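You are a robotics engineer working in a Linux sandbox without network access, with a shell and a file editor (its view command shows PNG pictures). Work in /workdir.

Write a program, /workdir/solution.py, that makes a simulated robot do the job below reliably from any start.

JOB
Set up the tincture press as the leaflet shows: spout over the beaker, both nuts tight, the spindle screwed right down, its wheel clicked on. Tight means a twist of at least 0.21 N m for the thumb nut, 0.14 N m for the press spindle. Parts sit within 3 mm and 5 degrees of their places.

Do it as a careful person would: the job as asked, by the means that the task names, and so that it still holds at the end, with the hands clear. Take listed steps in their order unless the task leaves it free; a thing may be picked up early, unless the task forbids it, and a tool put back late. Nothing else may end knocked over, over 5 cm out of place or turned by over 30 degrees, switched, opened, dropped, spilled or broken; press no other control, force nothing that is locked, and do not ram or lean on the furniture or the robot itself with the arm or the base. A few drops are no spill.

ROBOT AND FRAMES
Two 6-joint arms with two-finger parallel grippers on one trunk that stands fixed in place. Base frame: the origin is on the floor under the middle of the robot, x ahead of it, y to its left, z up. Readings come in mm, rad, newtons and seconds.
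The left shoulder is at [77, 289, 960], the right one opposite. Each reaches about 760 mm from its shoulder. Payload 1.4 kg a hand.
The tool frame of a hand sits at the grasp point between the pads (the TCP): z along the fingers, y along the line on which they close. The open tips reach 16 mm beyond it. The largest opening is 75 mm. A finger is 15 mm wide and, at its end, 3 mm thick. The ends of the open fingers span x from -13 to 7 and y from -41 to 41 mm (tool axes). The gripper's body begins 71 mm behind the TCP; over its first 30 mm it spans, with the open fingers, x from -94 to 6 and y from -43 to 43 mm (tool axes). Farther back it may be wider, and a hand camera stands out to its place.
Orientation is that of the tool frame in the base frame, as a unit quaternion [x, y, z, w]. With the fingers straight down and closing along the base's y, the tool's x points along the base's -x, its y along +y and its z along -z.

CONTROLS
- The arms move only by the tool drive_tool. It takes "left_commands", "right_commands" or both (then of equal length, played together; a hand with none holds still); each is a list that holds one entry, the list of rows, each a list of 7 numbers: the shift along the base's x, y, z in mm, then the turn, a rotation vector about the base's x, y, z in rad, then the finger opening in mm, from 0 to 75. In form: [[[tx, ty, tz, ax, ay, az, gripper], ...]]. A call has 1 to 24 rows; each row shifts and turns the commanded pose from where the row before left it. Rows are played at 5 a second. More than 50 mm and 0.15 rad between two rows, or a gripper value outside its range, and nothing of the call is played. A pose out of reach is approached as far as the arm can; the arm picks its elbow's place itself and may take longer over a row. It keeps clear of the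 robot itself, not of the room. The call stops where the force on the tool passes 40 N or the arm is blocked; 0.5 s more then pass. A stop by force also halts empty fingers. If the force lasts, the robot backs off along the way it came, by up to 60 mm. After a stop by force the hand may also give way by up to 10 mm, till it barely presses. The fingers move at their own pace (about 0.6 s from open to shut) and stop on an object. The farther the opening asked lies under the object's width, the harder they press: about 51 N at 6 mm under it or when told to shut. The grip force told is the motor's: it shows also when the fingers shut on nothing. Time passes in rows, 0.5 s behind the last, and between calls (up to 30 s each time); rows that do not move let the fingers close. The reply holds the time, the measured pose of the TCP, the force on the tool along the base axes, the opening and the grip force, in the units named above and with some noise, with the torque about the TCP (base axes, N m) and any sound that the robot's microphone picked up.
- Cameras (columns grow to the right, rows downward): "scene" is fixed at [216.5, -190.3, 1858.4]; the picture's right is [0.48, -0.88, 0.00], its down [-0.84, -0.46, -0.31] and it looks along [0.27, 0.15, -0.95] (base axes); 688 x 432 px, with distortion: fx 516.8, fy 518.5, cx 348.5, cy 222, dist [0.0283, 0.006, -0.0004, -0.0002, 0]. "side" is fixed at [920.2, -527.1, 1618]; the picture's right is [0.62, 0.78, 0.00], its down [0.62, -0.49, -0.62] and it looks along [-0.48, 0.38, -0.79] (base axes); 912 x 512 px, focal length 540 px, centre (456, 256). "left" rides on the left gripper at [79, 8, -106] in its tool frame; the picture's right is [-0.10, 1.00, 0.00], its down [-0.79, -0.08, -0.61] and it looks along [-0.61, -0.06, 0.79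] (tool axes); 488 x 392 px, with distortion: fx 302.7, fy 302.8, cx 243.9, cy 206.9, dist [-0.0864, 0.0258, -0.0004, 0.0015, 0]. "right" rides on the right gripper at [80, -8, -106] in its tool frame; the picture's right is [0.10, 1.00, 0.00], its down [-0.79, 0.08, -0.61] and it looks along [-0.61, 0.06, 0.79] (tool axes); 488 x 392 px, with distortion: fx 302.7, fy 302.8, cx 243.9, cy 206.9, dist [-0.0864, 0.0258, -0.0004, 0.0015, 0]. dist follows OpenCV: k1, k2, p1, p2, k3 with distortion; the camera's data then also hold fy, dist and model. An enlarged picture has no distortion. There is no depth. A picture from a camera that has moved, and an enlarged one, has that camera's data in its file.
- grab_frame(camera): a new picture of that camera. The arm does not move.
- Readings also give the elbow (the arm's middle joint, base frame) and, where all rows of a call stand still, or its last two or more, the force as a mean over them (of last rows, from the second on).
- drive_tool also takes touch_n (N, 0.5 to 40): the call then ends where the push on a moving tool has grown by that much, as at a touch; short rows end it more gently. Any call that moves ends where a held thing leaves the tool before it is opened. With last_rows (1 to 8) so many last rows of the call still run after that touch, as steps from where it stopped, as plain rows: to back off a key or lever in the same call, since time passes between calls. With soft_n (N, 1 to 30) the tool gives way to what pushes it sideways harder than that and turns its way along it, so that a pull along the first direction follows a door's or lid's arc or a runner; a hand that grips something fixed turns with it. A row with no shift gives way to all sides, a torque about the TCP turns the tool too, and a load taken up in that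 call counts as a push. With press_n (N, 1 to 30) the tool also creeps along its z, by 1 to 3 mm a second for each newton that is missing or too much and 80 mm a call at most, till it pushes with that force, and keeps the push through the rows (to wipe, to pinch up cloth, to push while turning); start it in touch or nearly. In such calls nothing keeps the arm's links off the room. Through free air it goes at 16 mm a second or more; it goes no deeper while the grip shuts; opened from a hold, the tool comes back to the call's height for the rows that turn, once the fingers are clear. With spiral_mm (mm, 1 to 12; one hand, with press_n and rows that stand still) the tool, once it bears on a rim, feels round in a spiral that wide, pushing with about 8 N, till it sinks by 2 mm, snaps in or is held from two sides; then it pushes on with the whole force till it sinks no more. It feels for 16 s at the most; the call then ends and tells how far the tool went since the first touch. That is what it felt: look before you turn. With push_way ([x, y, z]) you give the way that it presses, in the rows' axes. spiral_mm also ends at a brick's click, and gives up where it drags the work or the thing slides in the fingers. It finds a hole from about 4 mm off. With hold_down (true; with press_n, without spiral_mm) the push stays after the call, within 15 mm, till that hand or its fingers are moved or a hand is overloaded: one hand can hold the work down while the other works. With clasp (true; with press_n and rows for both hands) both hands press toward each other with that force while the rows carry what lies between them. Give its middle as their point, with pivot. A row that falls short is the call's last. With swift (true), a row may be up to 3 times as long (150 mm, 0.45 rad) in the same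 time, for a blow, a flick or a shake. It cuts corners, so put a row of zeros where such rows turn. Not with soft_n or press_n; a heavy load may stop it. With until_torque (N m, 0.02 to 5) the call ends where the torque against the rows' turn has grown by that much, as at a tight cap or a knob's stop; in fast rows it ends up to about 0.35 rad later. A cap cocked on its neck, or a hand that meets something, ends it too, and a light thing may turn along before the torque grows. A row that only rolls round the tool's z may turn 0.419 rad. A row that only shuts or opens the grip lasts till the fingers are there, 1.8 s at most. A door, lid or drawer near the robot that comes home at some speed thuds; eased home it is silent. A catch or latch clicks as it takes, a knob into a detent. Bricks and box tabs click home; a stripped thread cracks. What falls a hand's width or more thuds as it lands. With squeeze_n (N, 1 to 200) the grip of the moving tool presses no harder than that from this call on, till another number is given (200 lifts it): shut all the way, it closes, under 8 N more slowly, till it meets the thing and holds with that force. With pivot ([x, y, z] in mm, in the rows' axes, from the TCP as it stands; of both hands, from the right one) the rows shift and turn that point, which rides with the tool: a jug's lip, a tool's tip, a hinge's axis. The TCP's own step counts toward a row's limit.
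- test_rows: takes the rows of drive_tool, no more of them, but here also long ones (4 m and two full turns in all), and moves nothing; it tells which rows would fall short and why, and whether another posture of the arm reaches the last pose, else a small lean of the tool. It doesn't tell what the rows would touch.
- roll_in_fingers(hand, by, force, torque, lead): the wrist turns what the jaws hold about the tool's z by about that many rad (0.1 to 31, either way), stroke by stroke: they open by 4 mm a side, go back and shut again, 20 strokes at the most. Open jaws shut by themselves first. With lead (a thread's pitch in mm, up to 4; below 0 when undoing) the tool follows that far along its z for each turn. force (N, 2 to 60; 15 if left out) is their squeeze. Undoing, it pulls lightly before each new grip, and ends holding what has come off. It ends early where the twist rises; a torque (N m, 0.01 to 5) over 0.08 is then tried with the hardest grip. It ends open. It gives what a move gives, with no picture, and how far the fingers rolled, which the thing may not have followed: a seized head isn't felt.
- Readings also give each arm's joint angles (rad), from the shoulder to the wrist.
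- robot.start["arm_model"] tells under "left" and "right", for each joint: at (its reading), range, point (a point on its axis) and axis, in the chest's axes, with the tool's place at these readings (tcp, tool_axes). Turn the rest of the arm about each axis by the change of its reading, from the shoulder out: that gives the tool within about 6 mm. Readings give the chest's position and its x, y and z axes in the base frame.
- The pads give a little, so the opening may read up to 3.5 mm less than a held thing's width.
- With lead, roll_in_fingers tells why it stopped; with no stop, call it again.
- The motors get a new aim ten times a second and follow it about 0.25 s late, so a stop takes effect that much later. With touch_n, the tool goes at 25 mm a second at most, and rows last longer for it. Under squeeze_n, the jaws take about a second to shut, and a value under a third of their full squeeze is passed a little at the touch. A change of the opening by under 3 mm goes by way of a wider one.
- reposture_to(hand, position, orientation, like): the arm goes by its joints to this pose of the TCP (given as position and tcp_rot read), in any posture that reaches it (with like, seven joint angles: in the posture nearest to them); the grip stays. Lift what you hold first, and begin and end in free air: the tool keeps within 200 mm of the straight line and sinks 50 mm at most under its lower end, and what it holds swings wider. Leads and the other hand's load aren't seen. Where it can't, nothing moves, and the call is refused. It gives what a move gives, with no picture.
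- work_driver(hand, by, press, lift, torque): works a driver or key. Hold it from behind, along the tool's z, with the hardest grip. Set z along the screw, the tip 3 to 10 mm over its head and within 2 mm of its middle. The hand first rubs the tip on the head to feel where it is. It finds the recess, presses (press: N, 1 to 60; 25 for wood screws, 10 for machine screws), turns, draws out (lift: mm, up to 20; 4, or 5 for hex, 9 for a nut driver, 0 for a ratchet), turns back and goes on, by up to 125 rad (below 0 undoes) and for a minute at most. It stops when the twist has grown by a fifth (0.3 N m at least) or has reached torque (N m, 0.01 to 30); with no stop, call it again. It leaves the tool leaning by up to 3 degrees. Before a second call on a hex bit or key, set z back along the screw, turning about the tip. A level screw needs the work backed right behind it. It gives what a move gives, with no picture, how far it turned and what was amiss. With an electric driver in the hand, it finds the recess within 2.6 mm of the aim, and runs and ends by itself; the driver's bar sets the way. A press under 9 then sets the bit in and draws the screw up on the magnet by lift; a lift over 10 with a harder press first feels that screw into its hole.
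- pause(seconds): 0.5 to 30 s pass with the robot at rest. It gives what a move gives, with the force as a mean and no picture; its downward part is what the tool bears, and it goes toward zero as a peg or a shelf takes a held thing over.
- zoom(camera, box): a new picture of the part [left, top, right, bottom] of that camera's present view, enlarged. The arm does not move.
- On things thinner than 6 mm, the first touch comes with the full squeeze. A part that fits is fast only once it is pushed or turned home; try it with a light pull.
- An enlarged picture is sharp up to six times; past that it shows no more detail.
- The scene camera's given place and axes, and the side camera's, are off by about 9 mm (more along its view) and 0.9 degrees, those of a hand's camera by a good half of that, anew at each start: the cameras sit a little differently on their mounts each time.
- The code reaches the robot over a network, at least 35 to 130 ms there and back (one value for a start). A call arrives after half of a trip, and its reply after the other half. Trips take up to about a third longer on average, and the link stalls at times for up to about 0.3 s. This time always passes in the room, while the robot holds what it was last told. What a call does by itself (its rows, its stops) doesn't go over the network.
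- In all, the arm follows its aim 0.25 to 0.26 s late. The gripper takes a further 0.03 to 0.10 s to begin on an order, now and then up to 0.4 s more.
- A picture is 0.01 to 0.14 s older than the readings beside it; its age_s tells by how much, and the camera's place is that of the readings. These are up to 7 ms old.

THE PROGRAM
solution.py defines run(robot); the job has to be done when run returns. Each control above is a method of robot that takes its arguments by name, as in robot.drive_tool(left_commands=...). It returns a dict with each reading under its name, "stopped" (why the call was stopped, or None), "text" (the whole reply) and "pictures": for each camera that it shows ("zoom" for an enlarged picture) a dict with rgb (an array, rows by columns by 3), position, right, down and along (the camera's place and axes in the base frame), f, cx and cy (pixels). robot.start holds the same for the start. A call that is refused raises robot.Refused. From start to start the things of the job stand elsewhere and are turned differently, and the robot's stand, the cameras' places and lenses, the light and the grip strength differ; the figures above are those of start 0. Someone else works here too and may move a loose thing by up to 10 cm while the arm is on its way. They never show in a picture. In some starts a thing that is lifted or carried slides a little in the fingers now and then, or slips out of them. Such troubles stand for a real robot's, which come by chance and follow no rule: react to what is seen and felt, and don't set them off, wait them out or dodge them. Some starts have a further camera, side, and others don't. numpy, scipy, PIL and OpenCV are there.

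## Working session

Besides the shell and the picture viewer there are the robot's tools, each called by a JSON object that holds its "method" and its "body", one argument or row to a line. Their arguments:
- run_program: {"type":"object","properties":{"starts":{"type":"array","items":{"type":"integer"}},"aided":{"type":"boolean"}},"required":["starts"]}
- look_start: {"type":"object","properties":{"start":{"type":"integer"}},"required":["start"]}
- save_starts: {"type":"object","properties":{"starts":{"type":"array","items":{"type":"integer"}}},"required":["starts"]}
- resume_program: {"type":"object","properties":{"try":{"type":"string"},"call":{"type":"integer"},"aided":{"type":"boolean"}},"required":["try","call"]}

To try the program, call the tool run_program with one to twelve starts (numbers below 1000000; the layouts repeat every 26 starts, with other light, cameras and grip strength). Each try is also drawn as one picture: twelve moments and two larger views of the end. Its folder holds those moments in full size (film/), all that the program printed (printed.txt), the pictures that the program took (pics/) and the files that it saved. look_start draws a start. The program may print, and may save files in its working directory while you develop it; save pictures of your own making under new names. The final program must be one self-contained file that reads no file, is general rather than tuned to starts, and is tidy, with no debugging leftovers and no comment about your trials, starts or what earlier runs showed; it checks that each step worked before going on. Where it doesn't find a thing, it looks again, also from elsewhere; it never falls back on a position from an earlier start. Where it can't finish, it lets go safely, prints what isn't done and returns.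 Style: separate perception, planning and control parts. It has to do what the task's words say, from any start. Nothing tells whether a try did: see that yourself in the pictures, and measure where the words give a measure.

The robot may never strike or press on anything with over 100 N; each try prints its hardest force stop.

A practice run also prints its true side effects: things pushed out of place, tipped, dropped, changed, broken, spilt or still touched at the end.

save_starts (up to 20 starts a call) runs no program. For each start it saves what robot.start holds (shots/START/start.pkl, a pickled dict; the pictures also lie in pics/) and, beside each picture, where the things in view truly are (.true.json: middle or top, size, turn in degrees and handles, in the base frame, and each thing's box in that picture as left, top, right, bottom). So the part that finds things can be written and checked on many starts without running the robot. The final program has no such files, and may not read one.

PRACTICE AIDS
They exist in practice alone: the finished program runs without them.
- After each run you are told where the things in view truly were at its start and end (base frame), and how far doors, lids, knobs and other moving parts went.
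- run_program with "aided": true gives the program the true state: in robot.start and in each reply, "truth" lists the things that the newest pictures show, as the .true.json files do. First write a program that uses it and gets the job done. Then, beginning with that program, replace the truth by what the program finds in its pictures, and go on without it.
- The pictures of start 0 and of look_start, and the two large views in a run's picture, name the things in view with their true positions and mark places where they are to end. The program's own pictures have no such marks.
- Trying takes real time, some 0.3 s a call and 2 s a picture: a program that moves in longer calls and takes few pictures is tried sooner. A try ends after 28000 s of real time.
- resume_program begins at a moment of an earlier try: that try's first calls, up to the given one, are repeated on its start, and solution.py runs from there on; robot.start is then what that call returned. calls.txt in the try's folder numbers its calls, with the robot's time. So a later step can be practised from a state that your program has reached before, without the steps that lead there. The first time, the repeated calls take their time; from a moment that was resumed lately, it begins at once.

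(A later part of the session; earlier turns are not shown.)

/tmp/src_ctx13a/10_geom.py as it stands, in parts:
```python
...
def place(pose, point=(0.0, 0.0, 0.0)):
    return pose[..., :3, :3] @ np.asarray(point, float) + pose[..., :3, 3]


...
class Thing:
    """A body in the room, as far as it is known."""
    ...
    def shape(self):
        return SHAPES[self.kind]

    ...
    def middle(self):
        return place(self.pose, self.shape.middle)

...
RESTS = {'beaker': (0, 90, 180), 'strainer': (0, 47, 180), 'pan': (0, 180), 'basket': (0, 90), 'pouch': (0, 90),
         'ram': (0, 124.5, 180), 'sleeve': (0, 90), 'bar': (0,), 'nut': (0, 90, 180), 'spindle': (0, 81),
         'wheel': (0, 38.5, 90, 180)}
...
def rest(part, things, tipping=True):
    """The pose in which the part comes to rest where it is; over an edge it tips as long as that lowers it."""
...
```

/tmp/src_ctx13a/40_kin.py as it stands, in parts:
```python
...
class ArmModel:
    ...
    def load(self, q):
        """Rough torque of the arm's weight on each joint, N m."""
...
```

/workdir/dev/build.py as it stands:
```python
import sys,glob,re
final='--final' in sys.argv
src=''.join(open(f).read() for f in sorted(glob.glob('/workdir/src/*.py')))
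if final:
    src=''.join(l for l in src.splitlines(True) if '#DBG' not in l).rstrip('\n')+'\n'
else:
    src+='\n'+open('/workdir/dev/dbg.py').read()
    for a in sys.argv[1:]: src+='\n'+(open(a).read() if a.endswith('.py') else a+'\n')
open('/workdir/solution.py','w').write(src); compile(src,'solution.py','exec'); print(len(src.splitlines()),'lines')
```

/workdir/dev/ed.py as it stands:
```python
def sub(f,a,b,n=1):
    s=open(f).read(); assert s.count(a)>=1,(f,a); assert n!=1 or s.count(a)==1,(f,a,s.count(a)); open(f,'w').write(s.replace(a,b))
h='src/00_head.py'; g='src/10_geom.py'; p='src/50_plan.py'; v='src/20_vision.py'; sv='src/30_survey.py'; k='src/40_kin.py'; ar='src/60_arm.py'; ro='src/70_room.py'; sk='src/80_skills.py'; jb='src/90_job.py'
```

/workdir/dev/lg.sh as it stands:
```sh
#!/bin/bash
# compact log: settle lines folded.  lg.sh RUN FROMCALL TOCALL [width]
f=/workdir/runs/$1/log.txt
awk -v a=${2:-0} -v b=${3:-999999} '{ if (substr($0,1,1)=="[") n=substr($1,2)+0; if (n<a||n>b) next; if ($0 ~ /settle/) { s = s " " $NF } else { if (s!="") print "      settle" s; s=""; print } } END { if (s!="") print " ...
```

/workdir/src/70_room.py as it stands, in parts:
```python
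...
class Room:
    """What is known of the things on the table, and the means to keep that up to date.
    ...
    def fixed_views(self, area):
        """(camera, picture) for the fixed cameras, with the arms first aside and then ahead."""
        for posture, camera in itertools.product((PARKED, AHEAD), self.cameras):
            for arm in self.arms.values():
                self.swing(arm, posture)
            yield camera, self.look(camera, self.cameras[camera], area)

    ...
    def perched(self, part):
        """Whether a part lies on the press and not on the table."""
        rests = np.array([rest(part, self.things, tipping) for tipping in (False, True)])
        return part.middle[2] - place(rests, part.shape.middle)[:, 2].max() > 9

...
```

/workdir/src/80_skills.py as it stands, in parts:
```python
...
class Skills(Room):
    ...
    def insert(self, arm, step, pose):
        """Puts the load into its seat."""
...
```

```bash
cd /workdir && cat > /tmp/e2.py <<'EOF'
exec(open('/workdir/dev/ed.py').read())
sub(jb,'''                    raise
                for arm in self.arms.values():
                    arm.model.failed''','''                    raise
                print(f'Trying again: {setback}.')
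                for arm in self.arms.values():
                    arm.model.failed''')
EOF
python3 /tmp/e2.py; python3 dev/build.py dev/hcommon.py dev/h8.py && python3 dev/lint.py; cat > /tmp/t.py <<'EOF'
import sys; sys.path.insert(0,'/workdir/dev')
from ld import *
import types
for run,n in (('040_start131',628),('040_start136',691)):
    st=pickle.load(open(f'/workdir/runs/{run}/ck_{n}.pkl','rb'))
    things=[Thing(k,p) for k,p in st['things']]
    r=types.SimpleNamespace(things=things)
    for t in things:
        if t.kind in RESTS: print(t.kind, Room.perched(r,t), np.round([t.middle[2]-place(rest(t,things,x),t.shape.middle)[2] for x in (False,True)],1), end='; ')
    print()
EOF
OMP_NUM_THREADS=1 python3 /tmp/t.py; rm -rf /tmp/src_ctx13b; cp -r src /tmp/src_ctx13b
```

```text
3097 lines
unused MM
spindle False [ 0.2 10.3]; wheel False [0.7 0.7]; beaker False [2.2 2.2]; strainer True [29.7 29.7]; pan True [58.2 58.2]; basket True [68.2 68.2]; pouch True [68.2 68.2]; ram True [112.2 112.2]; sleeve True [92. 92.]; sleeve True [92. 92.]; bar True [150. 150.]; nut True [165.8 165.8]; nut True [165.8 165.8]; 
spindle False [-0.  10.2]; wheel False [0.1 0.1]; beaker False [2.2 2.2]; strainer True [29.7 29.7]; pan True [58.2 58.2]; basket True [68.2 68.2]; pouch True [68.2 68.2]; ram True [112.2 112.2]; sleeve True [92. 92.]; sleeve True [92. 92.]; bar True [150. 150.]; nut True [165.8 165.8]; nut True [165.8 165.8]; 
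```

{"method": "run_program", "body": {
  "starts": [132,134,137,139,142,144]
}}

```text
start 132: the program ran to its end; ended at 1228 s after 809 calls; force stops 2, the hardest at 40 N; side effects: none; picture: runs/041_start132/film.png
truly, at the start (base frame, mm): press base middle [484.0, -89.0, 834.0], turned -85.0 degrees; porcelain beaker middle [405.0, 235.0, 769.0], turned -112.0 degrees; little strainer middle [294.0, 145.0, 755.0], turned -79.0 degrees; drip pan middle [561.0, 332.0, 759.0], turned 13.0 degrees; punched basket middle [469.0, 134.0, 776.0], turned 175.0 degrees; herb pouch middle [640.0, 201.0, 767.0], turned -143.0 degrees; wooden ram middle [308.0, -7.0, 757.0], turned -161.0 degrees; spacer sleeve middle [384.0, -216.0, 769.0], turned 140.0 degrees; spacer sleeve middle [605.0, -198.0, 769.0], turned -104.0 degrees; cross bar middle [519.0, -474.0, 758.0], turned 107.0 degrees; thumb nut middle [478.0, -329.0, 756.0], turned 72.0 degrees; thumb nut middle [424.0, -421.0, 756.0], turned 95.0 degrees; press spindle middle [622.0, -543.0, 773.0], turned 0.0 degrees; hand wheel middle [360.0, -512.0, 760.0], turned 176.0 degrees; screw parts board middle [465.0, -395.0, 756.0], turned -90.0 degrees; basket parts board middle [466.0, 233.0, 752.0], turned -89.0 degrees
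truly, at the end (base frame, mm): press base middle [448.0, 282.0, 839.0], turned 31.0 degrees; porcelain beaker middle [334.0, -207.0, 761.0], turned 60.0 degrees; little strainer middle [283.0, 199.0, 751.0], turned -15.0 degrees; drip pan middle [610.0, 508.0, 759.0], turned 4.0 degrees; punched basket middle [453.0, 413.0, 776.0], turned 139.0 degrees; herb pouch middle [651.0, 242.0, 762.0], turned 121.0 degrees; wooden ram middle [379.0, -310.0, 765.0], turned 154.0 degrees; spacer sleeve middle [486.0, -207.0, 769.0], turned 140.0 degrees; spacer sleeve middle [605.0, -198.0, 769.0], turned -104.0 degrees; cross bar middle [519.0, -474.0, 758.0], turned 107.0 degrees; thumb nut middle [478.0, -329.0, 756.0], turned 72.0 degrees; thumb nut middle [424.0, -421.0, 756.0], turned 95.0 degrees; press spindle middle [622.0, -543.0, 773.0], turned 0.0 degrees; hand wheel middle [360.0, -512.0, 760.0], turned 176.0 degrees
Trying again: the press is not as expected.
Trying again: the press is not as expected.
Trying again: the press is not as expected.
Trying again: the press is not as expected.
Trying again: the press is not as expected.
Trying again: the press is not as expected.
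Trying again: the press is not as expected.
Trying again: the press is not as expected.
Trying again: the press is not as expected.
Trying again: the press is not as expected.
Trying again: the press is not as expected.
Trying again: the press is not as expected.
Trying again: the press is not as expected.
Trying again: the left arm was stopped: stopped in row 9 (left hand): the force on the tool passed its limit at 40 N (the readings are from after the stop); the commanded pose is now the measured one.
Trying again: the press is not as expected.
Trying again: the beaker has slipped out of the fingers.
Trying again: the press is not as expected.
Trying again: the beaker has slipped out of the fingers.
Trying again: the press is not as expected.
Trying again: the press is not as expected.
Trying again: the press is not as expected.
Trying again: the press is not as expected.
Giving up: the press is not as expected.
Not done: beaker in its ring, strainer on the beaker, pan on the pedestal, basket in the pan, pouch in the basket, ram on the pouch, first sleeve on its post, second sleeve on its post, bar on the posts, first nut tight, second nut tight, spindle screwed down, wheel clicked on
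809 1228 1948

start 134: the program ran to its end; ended at 1619 s after 1000 calls; force stops 0; side effects: none; picture: runs/041_start134/film.png
truly, at the start (base frame, mm): press base middle [434.0, -84.0, 834.0], turned -62.0 degrees; porcelain beaker middle [541.0, 75.0, 761.0], turned 49.0 degrees; little strainer middle [416.0, 130.0, 751.0], turned -124.0 degrees; drip pan middle [632.0, 379.0, 759.0], turned -173.0 degrees; punched basket middle [484.0, 242.0, 776.0], turned 11.0 degrees; herb pouch middle [667.0, 264.0, 766.0], turned -71.0 degrees; wooden ram middle [390.0, 263.0, 765.0], turned 175.0 degrees; spacer sleeve middle [608.0, -31.0, 769.0], turned -121.0 degrees; spacer sleeve middle [660.0, -22.0, 769.0], turned -138.0 degrees; cross bar middle [637.0, -194.0, 756.0], turned 122.0 degrees; thumb nut middle [357.0, -259.0, 756.0], turned 3.0 degrees; thumb nut middle [470.0, -325.0, 756.0], turned -115.0 degrees; press spindle middle [525.0, -344.0, 781.0], turned 142.0 degrees; hand wheel middle [450.0, -493.0, 756.0], turned -152.0 degrees; basket parts board middle [489.0, 281.0, 752.0], turned -90.0 degrees; screw parts board middle [520.0, -352.0, 756.0], turned -87.0 degrees
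truly, at the end (base frame, mm): press base middle [424.0, -103.0, 834.0], turned -75.0 degrees; porcelain beaker middle [387.0, -113.0, 775.0], turned 54.0 degrees; little strainer middle [388.0, -113.0, 793.0], turned 147.0 degrees; drip pan middle [443.0, -98.0, 822.0], turned -74.0 degrees; punched basket middle [455.0, -96.0, 848.0], turned -47.0 degrees; herb pouch middle [454.0, -99.0, 842.0], turned 110.0 degrees; wooden ram middle [455.0, -95.0, 881.0], turned 175.0 degrees; spacer sleeve middle [472.0, -158.0, 873.0], turned -161.0 degrees; spacer sleeve middle [437.0, -31.0, 873.0], turned -109.0 degrees; cross bar middle [455.0, -95.0, 912.0], turned -75.0 degrees; thumb nut middle [471.0, -158.0, 926.0], turned 80.0 degrees; thumb nut middle [437.0, -31.0, 926.0], turned -11.0 degrees; press spindle middle [455.0, -95.0, 932.0], turned -121.0 degrees; hand wheel middle [455.0, -95.0, 967.0], turned -49.0 degrees
Trying again: the nut is no longer held.
The press is set up.
1000 1619 3226

start 137: the program ran to its end; ended at 1825 s after 1095 calls; force stops 0; side effects: none; picture: runs/041_start137/film.png
truly, at the start (base frame, mm): press base middle [556.0, -123.0, 834.0], turned -89.0 degrees; porcelain beaker middle [604.0, 332.0, 769.0], turned -53.0 degrees; little strainer middle [386.0, -114.0, 751.0], turned -16.0 degrees; drip pan middle [524.0, 56.0, 751.0], turned 100.0 degrees; punched basket middle [514.0, 245.0, 776.0], turned 8.0 degrees; herb pouch middle [375.0, 305.0, 770.0], turned -106.0 degrees; wooden ram middle [385.0, 49.0, 757.0], turned 53.0 degrees; spacer sleeve middle [328.0, -356.0, 777.0], turned -164.0 degrees; spacer sleeve middle [285.0, -398.0, 769.0], turned -25.0 degrees; cross bar middle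 [523.0, -468.0, 758.0], turned -69.0 degrees; thumb nut middle [401.0, -291.0, 756.0], turned -117.0 degrees; thumb nut middle [430.0, -376.0, 756.0], turned 63.0 degrees; press spindle middle [662.0, -423.0, 773.0], turned 113.0 degrees; hand wheel middle [373.0, -455.0, 760.0], turned 18.0 degrees; basket parts board middle [468.0, 242.0, 752.0], turned -87.0 degrees; screw parts board middle [465.0, -395.0, 756.0], turned -90.0 degrees
truly, at the end (base frame, mm): press base middle [404.0, -121.0, 834.0], turned -156.0 degrees; porcelain beaker middle [388.0, -85.0, 775.0], turned -89.0 degrees; little strainer middle [388.0, -87.0, 793.0], turned -5.0 degrees; drip pan middle [412.0, -139.0, 822.0], turned -154.0 degrees; punched basket middle [416.0, -150.0, 848.0], turned -48.0 degrees; herb pouch middle [416.0, -148.0, 842.0], turned -157.0 degrees; wooden ram middle [417.0, -150.0, 881.0], turned -43.0 degrees; spacer sleeve middle [478.0, -122.0, 873.0], turned 166.0 degrees; spacer sleeve middle [358.0, -177.0, 873.0], turned -121.0 degrees; cross bar middle [418.0, -150.0, 912.0], turned 24.0 degrees; thumb nut middle [357.0, -177.0, 926.0], turned -18.0 degrees; thumb nut middle [477.0, -122.0, 926.0], turned 143.0 degrees; press spindle middle [418.0, -150.0, 932.0], turned -143.0 degrees; hand wheel middle [418.0, -150.0, 967.0], turned 74.0 degrees
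Trying again: the sleeve does not go in.
The press is set up.
1095 1825 3529

start 139: the program ran to its end; ended at 1236 s after 764 calls; force stops 0; side effects: none; picture: runs/041_start139/film.png
truly, at the start (base frame, mm): press base middle [464.0, -69.0, 834.0], turned 29.0 degrees; porcelain beaker middle [300.0, -61.0, 761.0], turned 105.0 degrees; little strainer middle [246.0, 206.0, 759.0], turned -96.0 degrees; drip pan middle [445.0, 256.0, 759.0], turned 125.0 degrees; punched basket middle [581.0, 241.0, 773.0], turned 166.0 degrees; herb pouch middle [321.0, 346.0, 770.0], turned -161.0 degrees; wooden ram middle [261.0, 37.0, 757.0], turned -138.0 degrees; spacer sleeve middle [298.0, -144.0, 769.0], turned 164.0 degrees; spacer sleeve middle [287.0, -461.0, 777.0], turned -14.0 degrees; cross bar middle [453.0, -356.0, 758.0], turned -71.0 degrees; thumb nut middle [339.0, -235.0, 751.0], turned 106.0 degrees; thumb nut middle [309.0, -366.0, 756.0], turned -45.0 degrees; press spindle middle [567.0, -455.0, 781.0], turned -8.0 degrees; hand wheel middle [372.0, -461.0, 760.0], turned 82.0 degrees; screw parts board middle [415.0, -369.0, 756.0], turned -88.0 degrees; basket parts board middle [400.0, 277.0, 752.0], turned -87.0 degrees
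truly, at the end (base frame, mm): press base middle [423.0, -107.0, 834.0], turned 48.0 degrees; porcelain beaker middle [452.0, -133.0, 775.0], turned -12.0 degrees; little strainer middle [452.0, -133.0, 793.0], turned -66.0 degrees; drip pan middle [409.0, -95.0, 822.0], turned 48.0 degrees; punched basket middle [400.0, -87.0, 848.0], turned 50.0 degrees; herb pouch middle [399.0, -86.0, 842.0], turned -114.0 degrees; wooden ram middle [400.0, -86.0, 881.0], turned -164.0 degrees; spacer sleeve middle [445.0, -37.0, 873.0], turned -163.0 degrees; spacer sleeve middle [355.0, -135.0, 873.0], turned -51.0 degrees; cross bar middle [400.0, -86.0, 912.0], turned 47.0 degrees; thumb nut middle [444.0, -38.0, 926.0], turned 129.0 degrees; thumb nut middle [356.0, -135.0, 926.0], turned 90.0 degrees; press spindle middle [400.0, -86.0, 932.0], turned 124.0 degrees; hand wheel middle [400.0, -86.0, 967.0], turned -107.0 degrees
The press is set up.
764 1236 2547

start 142: the program ran to its end; ended at 1454 s after 894 calls; force stops 0; side effects: none; picture: runs/041_start142/film.png
truly, at the start (base frame, mm): press base middle [386.0, 67.0, 834.0], turned -27.0 degrees; porcelain beaker middle [558.0, 179.0, 766.0], turned 138.0 degrees; little strainer middle [340.0, -90.0, 751.0], turned 180.0 degrees; drip pan middle [698.0, 337.0, 751.0], turned -57.0 degrees; punched basket middle [382.0, 429.0, 776.0], turned 177.0 degrees; herb pouch middle [463.0, 516.0, 762.0], turned -34.0 degrees; wooden ram middle [428.0, 228.0, 765.0], turned -137.0 degrees; spacer sleeve middle [340.0, -211.0, 777.0], turned -177.0 degrees; spacer sleeve middle [456.0, -105.0, 769.0], turned -9.0 degrees; cross bar middle [717.0, -360.0, 750.0], turned -88.0 degrees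; thumb nut middle [512.0, -217.0, 756.0], turned -100.0 degrees; thumb nut middle [400.0, -275.0, 756.0], turned 103.0 degrees; press spindle middle [564.0, -386.0, 781.0], turned -132.0 degrees; hand wheel middle [313.0, -391.0, 760.0], turned -146.0 degrees; screw parts board middle [450.0, -288.0, 756.0], turned -87.0 degrees; basket parts board middle [465.0, 315.0, 752.0], turned -90.0 degrees
truly, at the end (base frame, mm): press base middle [386.0, 67.0, 834.0], turned -27.0 degrees; porcelain beaker middle [369.0, 33.0, 775.0], turned -55.0 degrees; little strainer middle [368.0, 32.0, 793.0], turned 138.0 degrees; drip pan middle [394.0, 84.0, 822.0], turned -27.0 degrees; punched basket middle [399.0, 95.0, 848.0], turned 135.0 degrees; herb pouch middle [399.0, 96.0, 842.0], turned -82.0 degrees; wooden ram middle [399.0, 96.0, 881.0], turned -150.0 degrees; spacer sleeve middle [341.0, 124.0, 873.0], turned -141.0 degrees; spacer sleeve middle [459.0, 65.0, 873.0], turned -22.0 degrees; cross bar middle [400.0, 94.0, 912.0], turned -27.0 degrees; thumb nut middle [459.0, 65.0, 926.0], turned 22.0 degrees; thumb nut middle [341.0, 124.0, 926.0], turned -166.0 degrees; press spindle middle [400.0, 94.0, 932.0], turned -22.0 degrees; hand wheel middle [400.0, 94.0, 967.0], turned -129.0 degrees
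Trying again: the strainer is not where it was.
The press is set up.
894 1454 2759

start 144: the program ran to its end; ended at 1205 s after 759 calls; force stops 0; side effects: none; picture: runs/041_start144/film.png
truly, at the start (base frame, mm): press base middle [358.0, 46.0, 834.0], turned -178.0 degrees; porcelain beaker middle [377.0, 254.0, 767.0], turned -121.0 degrees; little strainer middle [530.0, 252.0, 751.0], turned -31.0 degrees; drip pan middle [718.0, 384.0, 751.0], turned 172.0 degrees; punched basket middle [266.0, 464.0, 776.0], turned -102.0 degrees; herb pouch middle [383.0, 485.0, 770.0], turned 7.0 degrees; wooden ram middle [532.0, 345.0, 765.0], turned -155.0 degrees; spacer sleeve middle [309.0, -283.0, 777.0], turned -86.0 degrees; spacer sleeve middle [659.0, -311.0, 769.0], turned -155.0 degrees; cross bar middle [437.0, -116.0, 755.0], turned 2.0 degrees; thumb nut middle [381.0, -221.0, 756.0], turned -82.0 degrees; thumb nut middle [241.0, -270.0, 756.0], turned 178.0 degrees; press spindle middle [475.0, -350.0, 781.0], turned -129.0 degrees; hand wheel middle [322.0, -356.0, 760.0], turned 108.0 degrees; screw parts board middle [400.0, -256.0, 756.0], turned -95.0 degrees; basket parts board middle [410.0, 389.0, 752.0], turned -87.0 degrees
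truly, at the end (base frame, mm): press base middle [358.0, 46.0, 834.0], turned -178.0 degrees; porcelain beaker middle [356.0, 85.0, 775.0], turned 2.0 degrees; little strainer middle [357.0, 84.0, 793.0], turned 67.0 degrees; drip pan middle [358.0, 27.0, 822.0], turned -175.0 degrees; punched basket middle [359.0, 15.0, 848.0], turned -138.0 degrees; herb pouch middle [360.0, 15.0, 842.0], turned -3.0 degrees; wooden ram middle [359.0, 16.0, 881.0], turned 37.0 degrees; spacer sleeve middle [293.0, 13.0, 873.0], turned -127.0 degrees; spacer sleeve middle [425.0, 17.0, 873.0], turned -109.0 degrees; cross bar middle [358.0, 15.0, 912.0], turned 2.0 degrees; thumb nut middle [293.0, 13.0, 926.0], turned 20.0 degrees; thumb nut middle [425.0, 17.0, 926.0], turned -104.0 degrees; press spindle middle [358.0, 15.0, 932.0], turned -23.0 degrees; hand wheel middle [358.0, 15.0, 967.0], turned 156.0 degrees
The press is set up.
759 1205 2552
```

```bash
cd /workdir; dev/lg.sh 041_start132 0 420 190 | grep -v -E "settle|check [^p]|check p[ao]|rest |CHECK|reset aim|between|width|load " | cut -c1-190 | head -150
```

```text
[20 t11] camera scene [-10.6 -2.1 -0. 0. 0. -7.3]
[20 t11] found bar 0.77 [524.5 -476.5 758.8] 0.93 True
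[20 t11] found nut 0.74 [482.3 -331.4 755.9] 1.28 True
[20 t11] found beaker 0.69 [405.5 233.6 768.3] 0.22 True
[20 t11] found ram 0.67 [309.8 -9.2 757.] 1.22 True
[20 t11] found spindle 0.64 [628.6 -544.9 773.5] 0.35 True
[20 t11] found sleeve 0.64 [608.7 -199. 768.9] 0.27 True
[20 t11] found basket 0.62 [470.9 132.9 775.5] 0.35 True
[20 t11] found pouch 0.61 [642. 201.5 766.1] 17.40 True
[20 t11] found nut 0.53 [428.9 -424. 755.9] 0.57 True
[20 t11] found pan 0.53 [561.7 331.3 759.] 1.48 True
[20 t11] found sleeve 0.53 [387.7 -218.8 768.9] 0.15 True
[20 t11] found strainer 0.51 [295.4 141.8 755.5] 22.60 True
[20 t11] found wheel 0.44 [365.4 -515.6 760.2] 0.80 True
[20 t11] missing [] #0
[24 t45] mount left 0.91 [4.2 6.3 -7.8 -0.9 -8.3 5.7]
[28 t52] sight left 0.60 [33.8 -26.1 -14.8 4.5 -7.4 9.2] #1
[31 t61] sight left 0.65 [21.1 -30.9 15.7 9. 6.1 5.4] #2
[34 t70] sight left 0.65 [0.8 -2. -1.2 0.2 1.7 -0.7] #3
[36 t71] sight left 0.62 [0.8 2.5 3.6 -0.3 1.4 0.8] #4
[39 t76] sight left 0.65 [-0.4 -7.4 6.8 -0.1 1.2 -0.9] #5
[43 t88] sight left 0.60 [-3.8 4.9 6.4 -2.9 1.6 -0.1] #6
[45 t90] sight left 0.67 [-4.1 -0.6 5.6 0.8 0.6 3.] #7
[45 t90] cal left [-2.8, 7.4, -12.9, 64.9, 11.4, -13.4, 0.0, 0.3, 3.2, 5.7, 7.3, 0.0, 3.2, 0.0, 0.0, 0.0, 0.6, 1.0, 0.7, 0.5, 0.0, -0.1, -0.2, -2.0, 4.1, -8.0, 0.0, 0.7, -0.1, -0.3, 0.2, 0.3
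[49 t93] mount right 0.87 [-1.8 -1.5 5.5 -1.3 2. -1.2]
[54 t108] sight right 0.63 [-32. 4.6 -4.1 1. 7.8 -6.3] #8
[56 t112] sight right 0.63 [-4.6 6.4 7. 3.3 -1.6 0.4] #9
[59 t120] sight right 0.64 [-14.5 3. 0.2 0.9 -1. -1.3] #10
[61 t124] sight right 0.65 [-8.9 3.4 1.1 -0.3 -1. 0.4] #11
[63 t128] sight right 0.67 [4. 2.7 -0.7 0.5 0.3 0.4] #12
[65 t130] sight right 0.65 [2.2 -3.2 -0.7 -0.2 0.3 -0.8] #13
[68 t140] sight right 0.62 [-5.6 -3.2 9.1 -0.5 -1.8 -2.4] #14
[68 t140] cal right [14.1, 13.3, -4.8, -10.8, -0.4, -7.4, 0.0, 0.8, 1.7, 8.5, 4.0, 0.0, 2.4, 0.0, 0.0, 0.0, 0.9, 1.1, -0.6, 1.6, 0.0, 0.6, -0.4, -1.0, -1.2, -20.7, 0.0, -3.3, 0.6, 0.4, -0.1,
[68 t140] transfer ram to [380.8 -307.7 748.] lean 0.00
[68 t140] take ram right cost 1.40 tilt -0.00 open 39.60 back [0. 0. 45.]
[71 t149] inspect ram 0.68 shift [-0.9 0. 1.2] at [300.9 -1.5 758.2] lean 0.99 #15
[81 t161] down [378.4 -306.7 766.] [0.3 4. -0.2 -2.5 -1. 1.]
[85 t169] drag left [-140. 0. 0.] from [479.8 -82.3 740.] -83.86 to [391.5 -80.9 740.] -42.56
[89 t178] press 0.56 1 drift [1. 8.2 -1.6 -0.9 -1.4 0.5] ['#18']
[93 t189] dragged [4.1 17.3 6.2] [16.6 -5. -12.2] [-20. 0. 7.]
[110 t199] check press 0.65 [0.2 0. 105.6 7.1 11.7 -0.2] #19
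[113 t210] sight left 0.66 [-7.2 4.3 -6.1 -0.5 -0.5 0.8] #20
[116 t220] sight left 0.65 [-3.1 6.7 9.2 0.2 -2.3 -0.5] #21
[121 t236] sight right 0.65 [4.3 3.5 1.2 -0.5 0.7 -0.] #22
[124 t245] sight right 0.65 [4.6 5.6 -5.3 0.6 0.7 0.1] #23
[124 t245] transfer sleeve to [483.3 -201.5 740.] lean 0.00
[124 t245] take sleeve right cost 0.75 tilt -0.00 open 37.80 back [0. 0. 45.]
[127 t255] inspect sleeve 0.67 shift [1. -0.5 -0.3] at [382.3 -211.2 768.6] lean 0.60 #24
[136 t264] down [482.8 -201.7 769.9] [-1.8 2.5 -0.4 -0.6 -0.2 0.9]
[141 t275] drag left [-34.6 -20. 0.] from [407.7 -59.6 740.] -37.73 to [385.9 -71.2 740.] -25.70
[145 t282] press 0.57 1 drift [-8. 0.3 1.9 -2.2 -0.7 -0.9] ['#27']
[148 t289] dragged [5. 13.4 0.7] [13.9 -0.8 -5.] [-17.3 -10. 7.]
[165 t299] check press 0.66 [-0.1 0. 1.1 5.8 4.6 -0.] #28
[168 t310] sight left 0.64 [-7.4 2.5 -4.9 -0.1 -0.7 0.7] #29
[171 t319] sight left 0.66 [-1.4 5.3 8. 0.2 -1. -0.4] #30
[176 t335] sight right 0.67 [3.5 -1.3 0.3 0.8 0.5 -0.1] #31
[179 t344] sight right 0.62 [0.6 5. -2.3 -1. 0.4 -0.5] #32
[181 t356] drag left [-20. -34.6 0.] from [394.7 -58.3 740.] -29.27 to [385.6 -83.4 740.] -17.93
[185 t363] press 0.59 1 drift [-1.7 -2.4 4. -2.4 -1.7 0.1] ['#33']
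[188 t370] dragged [17.8 28.6 -1.9] [-0.3 19.3 7.6] [-10. -17.3 7.]
[189 t374] dragged [6.7 18.4 -1.2] [1.9 21.5 4.8] [-24.3 -40.2 15.]
[190 t378] dragged [-1.2 10.4 -0.4] [-1.8 23.5 8.5] [-29.6 -54.9 23.]
[193 t381] TEXT left hand out of reach, approached as far as the arm can: row 3 (row 3: the arm would meet the robot's body; short by 9.0 mm and 0.0 rad)
[193 t381] TROUBLE left hand out of reach, approached as far as the arm can: row 3 (row 3: the arm would meet the robot's body; short by 9.0 mm and 0.0 rad)
[195 t384] STOP drive_tool stopped in row 7 (left hand): the force on the tool passed its limit at 40 N (the readings are from after the stop); the commanded pose is now the measured one
[195 t384] TROUBLE stops so far: 1, the hardest at 40 N | stopped in row 7 (left hand): the force on the tool passed its limit at 40 N (the readings are from after the stop); the commanded p
[212 t397] check press 0.20 [0. -0.1 -234. -88.9 100. -0.] #34
[212 t397] found basket 0.76 [464.9 217.3 775.5] 0.22 True
[212 t397] found strainer 0.60 [274.5 203.7 751.2] 0.75 True
[212 t397] found beaker 0.59 [415.2 326.8 768.3] 0.34 True
[212 t397] found pan 0.56 [583.2 405.1 750.9] 1.11 True
[212 t397] missing [] #35
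[212 t397] drag right [-10.4 -38.6 0.] from [381.3 -71.2 740.] -20.18 to [379.9 -99.3 740.] -9.34
[216 t423] press 0.07 4 drift [1. -1.1 -1. -23.9 -21. -17.3] ['#36']
[216 t423] SETBACK the press is not as expected
[230 t434] check press 0.20 [-0. -0. -234.9 -88.9 100. -0.] #37
[230 t434] drag right [-10.4 -38.6 0.] from [381.3 -71.2 740.] -20.18 to [379.9 -99.3 740.] -9.34
[233 t450] press 0.06 4 drift [-0.9 0. 0.5 -23.9 -22.5 -17.] ['#38']
[233 t450] SETBACK the press is not as expected
[247 t460] check press 0.19 [0. -0.1 -229.2 -89.1 99.8 -0.] #39
[247 t460] drag right [-10.4 -38.6 0.] from [381.3 -71.2 740.] -20.18 to [379.9 -99.3 740.] -9.34
[250 t478] press 0.07 4 drift [-0.8 -0.8 0.1 -23.9 -22.4 -16.8] ['#40']
[250 t478] SETBACK the press is not as expected
[264 t488] check press 0.19 [-0. -0. -234.9 -89. 100. -0.] #41
[264 t488] drag right [-10.4 -38.6 0.] from [381.3 -71.2 740.] -20.18 to [379.9 -99.3 740.] -9.34
[267 t505] press 0.06 4 drift [0.3 -1. 0.1 -23.4 -22.2 -16.8] ['#42']
[267 t505] SETBACK the press is not as expected
[281 t515] check press 0.19 [-0. -0. -231.4 -89. 99.8 -0.] #43
[281 t515] drag right [-10.4 -38.6 0.] from [381.3 -71.2 740.] -20.18 to [379.9 -99.3 740.] -9.34
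[284 t533] press 0.07 4 drift [0.4 -0.5 -0.4 -24.1 -21.7 -17.3] ['#44']
[284 t533] SETBACK the press is not as expected
[298 t544] check press 0.20 [-0. -0. -231. -89.1 99.9 -0.] #45
[298 t544] drag right [-10.4 -38.6 0.] from [381.3 -71.2 740.] -20.18 to [379.9 -99.3 740.] -9.34
[301 t560] press 0.06 4 drift [0.6 -0.9 -0.2 -23.6 -22.8 -16.] ['#46']
[301 t560] SETBACK the press is not as expected
[315 t571] check press 0.20 [-0. -0. -234.5 -89. 100.1 -0.] #47
[315 t571] drag right [-10.4 -38.6 0.] from [381.3 -71.2 740.] -20.18 to [379.9 -99.3 740.] -9.34
[318 t588] press 0.06 4 drift [-0.3 -0.5 0.4 -23.2 -23.4 -16.] ['#48']
[318 t588] SETBACK the press is not as expected
[333 t599] check press 0.20 [-0. -0.1 -235.3 -89. 100.1 -0.] #49
[333 t599] drag right [-10.4 -38.6 0.] from [381.3 -71.2 740.] -20.18 to [379.9 -99.3 740.] -9.34
[336 t615] press 0.06 4 drift [-0.4 -1.1 -1. -23. -23.2 -16.2] ['#50']
[336 t615] SETBACK the press is not as expected
[350 t626] check press 0.20 [0. -0. -235.8 -88.9 100. -0.] #51
[350 t626] drag right [-10.4 -38.6 0.] from [381.3 -71.2 740.] -20.18 to [379.9 -99.3 740.] -9.34
[353 t642] press 0.06 4 drift [-1.4 -1. 0.3 -24. -22.8 -16.7] ['#52']
[353 t642] SETBACK the press is not as expected
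[367 t653] check press 0.20 [0. -0. -233.8 -89.1 100. -0.] #53
[367 t653] drag right [-10.4 -38.6 0.] from [381.3 -71.2 740.] -20.18 to [379.9 -99.3 740.] -9.34
[370 t668] press 0.06 4 drift [0.6 -1.4 0.2 -23.4 -23.2 -16.2] ['#54']
[370 t668] SETBACK the press is not as expected
[384 t679] check press 0.20 [0. -0.1 -234.7 -89. 100.1 -0.] #55
[384 t679] drag right [-10.4 -38.6 0.] from [381.3 -71.2 740.] -20.18 to [379.9 -99.3 740.] -9.34
[387 t695] press 0.06 4 drift [-1.4 -2.5 -0.3 -23.5 -23.2 -16.8] ['#56']
[387 t695] SETBACK the press is not as expected
[401 t705] check press 0.20 [-0. -0.1 -230.4 -89.1 99.8 -0.] #57
[401 t705] drag right [-10.4 -38.6 0.] from [381.3 -71.2 740.] -20.18 to [379.9 -99.3 740.] -9.34
[404 t721] press 0.06 4 drift [-2. -2.9 -1. -23.9 -22.8 -16.4] ['#58']
[404 t721] SETBACK the press is not as expected
[406 t732] take beaker left cost 1.08 tilt -15.00 open 62 back [0. 0. 45.]
[409 t737] inspect beaker 0.81 shift [-0.4 1.1 2.3] at [414.8 328. 770.6] lean 0.91 #59
[415 t743] bring 1.67 0.00
```

View /workdir/runs/041_start132/film.png

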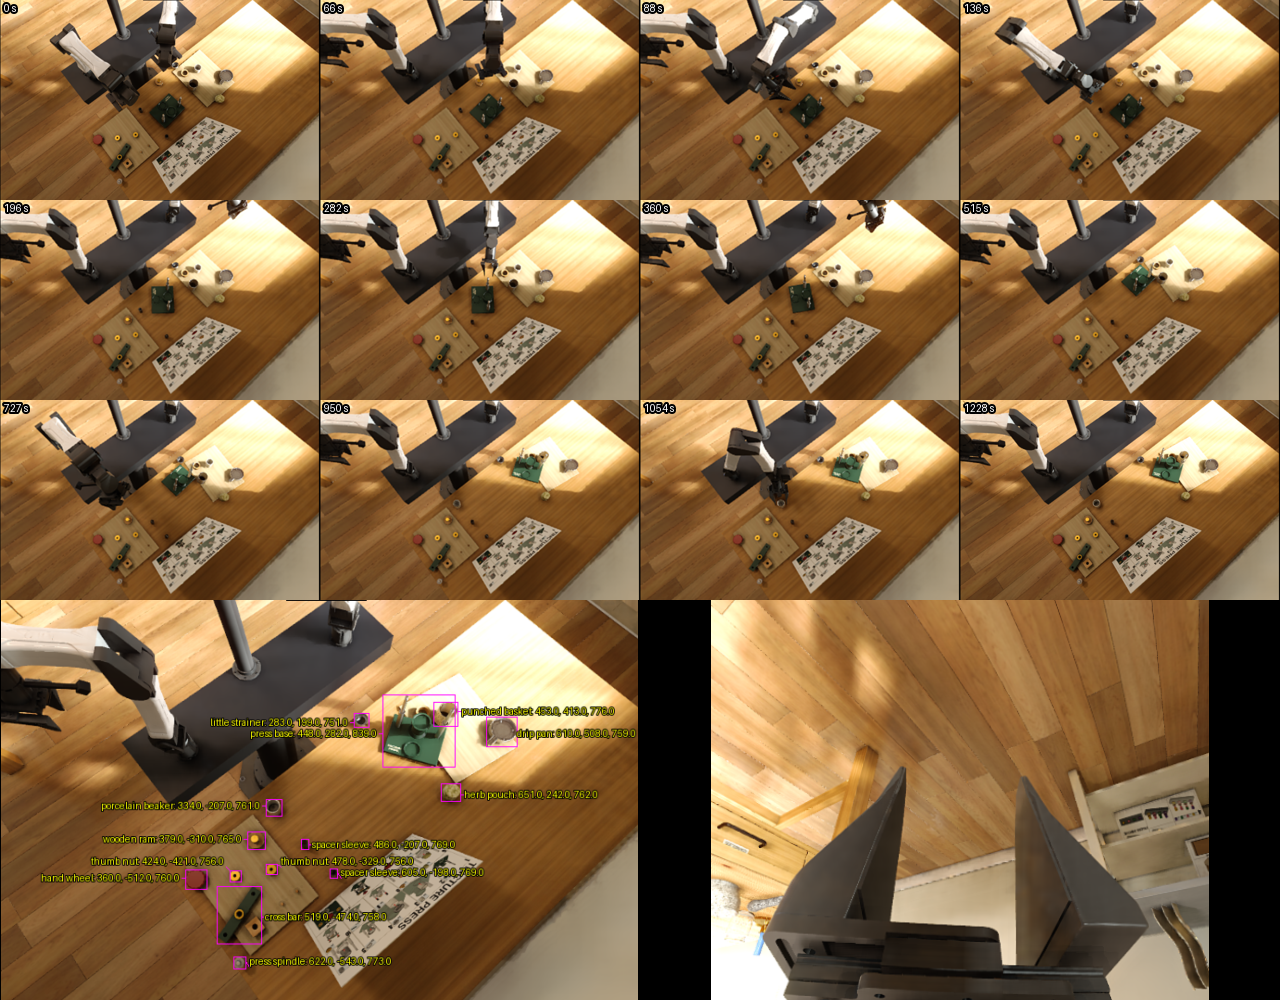

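```bash
cd /workdir && dev/lg.sh 041_start132 179 200 260; grep -n "def plan_pull" -B62 -A62 src/50_plan.py | cut -d- -f2- | cut -c1-200; python3 dev/ld.py 041_start132 "28,33,34" 3 520
```

```text
[179 t344] sight right 0.62 [0.6 5. -2.3 -1. 0.4 -0.5] #32
[181 t356] drag left [-20. -34.6 0.] from [394.7 -58.3 740.] -29.27 to [385.6 -83.4 740.] -17.93
[182 t356] reset aim True [0.9 0.3 0.1 -0.2 1.4 0.2]
[185 t363] press 0.59 1 drift [-1.7 -2.4 4. -2.4 -1.7 0.1] ['#33']
[187 t367] post width 17.60
[188 t370] dragged [17.8 28.6 -1.9] [-0.3 19.3 7.6] [-10. -17.3 7.]
[189 t374] dragged [6.7 18.4 -1.2] [1.9 21.5 4.8] [-24.3 -40.2 15.]
[190 t378] dragged [-1.2 10.4 -0.4] [-1.8 23.5 8.5] [-29.6 -54.9 23.]
[193 t381] TEXT left hand out of reach, approached as far as the arm can: row 3 (row 3: the arm would meet the robot's body; short by 9.0 mm and 0.0 rad)
[193 t381] TROUBLE left hand out of reach, approached as far as the arm can: row 3 (row 3: the arm would meet the robot's body; short by 9.0 mm and 0.0 rad)
[194 t382] reset aim True [-0.8 0.8 0.5 -1.7 0.2 -2.1]
[195 t384] STOP drive_tool stopped in row 7 (left hand): the force on the tool passed its limit at 40 N (the readings are from after the stop); the commanded pose is now the measured one
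[195 t384] TROUBLE stops so far: 1, the hardest at 40 N | stopped in row 7 (left hand): the force on the tool passed its limit at 40 N (the readings are from after the stop); the commanded pose is now the measured one
[196 t385] reset aim True [-0.4 -0.9 0.3 0.1 2.2 -0.]
def awkwardness(models, base):
    """How far outside easy reach the work on a base with this pose lies."""
    points = apply(base, WORK_POINTS)
    radii = np.array([norm((points - place(model.root))[..., :2], axis=-1) for model in models.values()])
    return (((np.maximum(radii - EASY_REACH, 0) + np.maximum(270 - radii, 0)) / 30) ** 2).min(0).sum(-1)


def trail(base, post, way, length=TRAILING_LENGTH, count=8):
    """The base's poses while one of its posts is pulled along a straight way: it swings in behind that post."""
    poses = [base]
    for _ in range(count):
        point = place(poses[-1], post)
        lead = (point - place(poses[-1])) * [1, 1, 0]
        turn = np.cross(lead / norm(lead), way / count) / length
        poses.append(shift(*way / count) @ turned_about(point, turn) @ poses[-1])
    return np.array(poses)


def plate_gaps(poses, thing):
    """The gap between a thing and the base's plate in each of the poses."""
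    if thing.shape.radius > 150:
        points = apply(inverse(thing.pose) @ poses, PLATE_OUTLINE).reshape(-1, 3)
        return thing.shape.distance(points).reshape(len(poses), -1).min(1)
    beyond = abs(apply(inverse(poses) @ thing.pose, thing.shape.skin[::4])[..., :2]) - [88, 69]
    return norm(np.maximum(beyond, 0), axis=-1).min(1)


def clear_of_plate(poses, margin, spots):
    beyond = abs(apply(inverse(poses), spots)[..., :2]) - [88, 69]
    return norm(np.maximum(beyond, 0), axis=-1).min(0) > margin


class Pull:
    """A way to drag the base: the tool's pose at a post, its shift, poses that the base may take, parts in its way."""

    def __init__(self, side, tool, post, way, poses, blockers):
        self.side, self.tool, self.post, self.way, self.poses, self.blockers = side, tool, post, way, poses, blockers
        self.back = -55 * tool[:3, 2] + 10 * UP
        self.end = poses[8] #DBG


def post_holds(models, base, post, way, things):
    """(cost, side, tool) of the best hold on a post for a pull, or None."""
    tools = np.concatenate([shift(*place(base.pose, post) + POST_GRIP_HEIGHT * UP) @ yaws(24)
                            @ spin('y', np.pi + tilt) @ shift(2, 0, -6) for tilt in np.radians((50, 62, -50, -62))])
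    holds = []
    for side, model in models.items():
        costs = stance_costs(model, tools, things + [base], POST_OPENING, 10 * UP - 55 * tools[:, :3, 2])
        for share, lead in ((0.5, -way / 2), (1.0, 25 * way / norm(way))):
            usable = np.flatnonzero(costs < np.inf)
            dragged = shift(*way * share) @ tools[usable]
            bases = [Thing('base', trail(base.pose, post, way * share, length)[-1]) for length in (120, 400)]
            if len(usable):
                gaps = arm_clearance(model, model.joints(dragged), bases, POST_OPENING + 20, floor_grace=FAR)
                costs[usable] += np.where(gaps > 8, stance_costs(model, dragged, things, POST_OPENING, lead), np.inf)
        outward = (place(base.pose, post) - place(model.root)) * [1, 1, 0]
        pushing = 8 * (1 + outward @ way / norm(outward) / norm(way))
        holds.append((costs.min() + pushing, side, tools[costs.argmin()]))
    best = cheapest_first(holds)[0]
    return best if best[0] < np.inf else None


566:def plan_pull(models, base, things, parts, failed, lengths=(135, 1000)):
    """The best pull that makes the base less awkward and is unlike the failed ones, or None; parts may be in its way.

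    If possible, there is also room for the base to swing in faster or more slowly, as by these trailing lengths.
    """
    fixed = [thing for thing in things if thing not in parts and thing is not base]
    to_workplace, present, pulls = inverse(workplace(things)), awkwardness(models, base.pose), []
    for post, distance, turn in itertools.product(WORK_POINTS[:2], range(40, 221, 20), yaws(24)):
        way = distance * turn[:3, 0]
        poses = trail(base.pose, post, way)
        cost = awkwardness(models, poses[-1])
        if cost > 0.7 * present or any(post @ pull.post > 0 and turn[:3, 0] @ pull.way > 0.8 * norm(pull.way)
                                       for pull in failed):
            continue
        poses = np.concatenate([poses, *(trail(base.pose, post, way, length, 4)[1:] for length in lengths)])
        fronts = apply(to_workplace @ poses, PLATE_OUTLINE)[..., 1].min(1)
        if fronts.min() < min(NEAREST_TO_EDGE - 12 * (not lengths), fronts[0] - 2):
            continue
        gaps = np.array([plate_gaps(poses, thing) for thing in fixed if thing.kind in ('board', 'leaflet')])
        if (gaps.min(1) > np.minimum(14, gaps[:, 0] - 2)).all():
            blockers = [part for part in parts if (gap := plate_gaps(poses, part)).min() < min(20, gap[0] - 2)]
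            pulls.append((cost + distance / 100 + 1.5 * len(blockers), post, way, poses, blockers))
    best = None
    for attempt, (cost, post, way, poses, blockers) in enumerate(cheapest_first(pulls)):
        if attempt > 60 or (best and cost > best[0] - 1):
            break
        hold = post_holds(models, base, post, way, [thing for thing in things if thing not in (base, *blockers)])
        if hold and (best is None or cost + hold[0] / 4 < best[0]):
            best = cost + hold[0] / 4, Pull(hold[1], hold[2], post, way, poses, blockers)
    if best is None and lengths and present > 2.5:
        return plan_pull(models, base, things, parts, failed, ())
```

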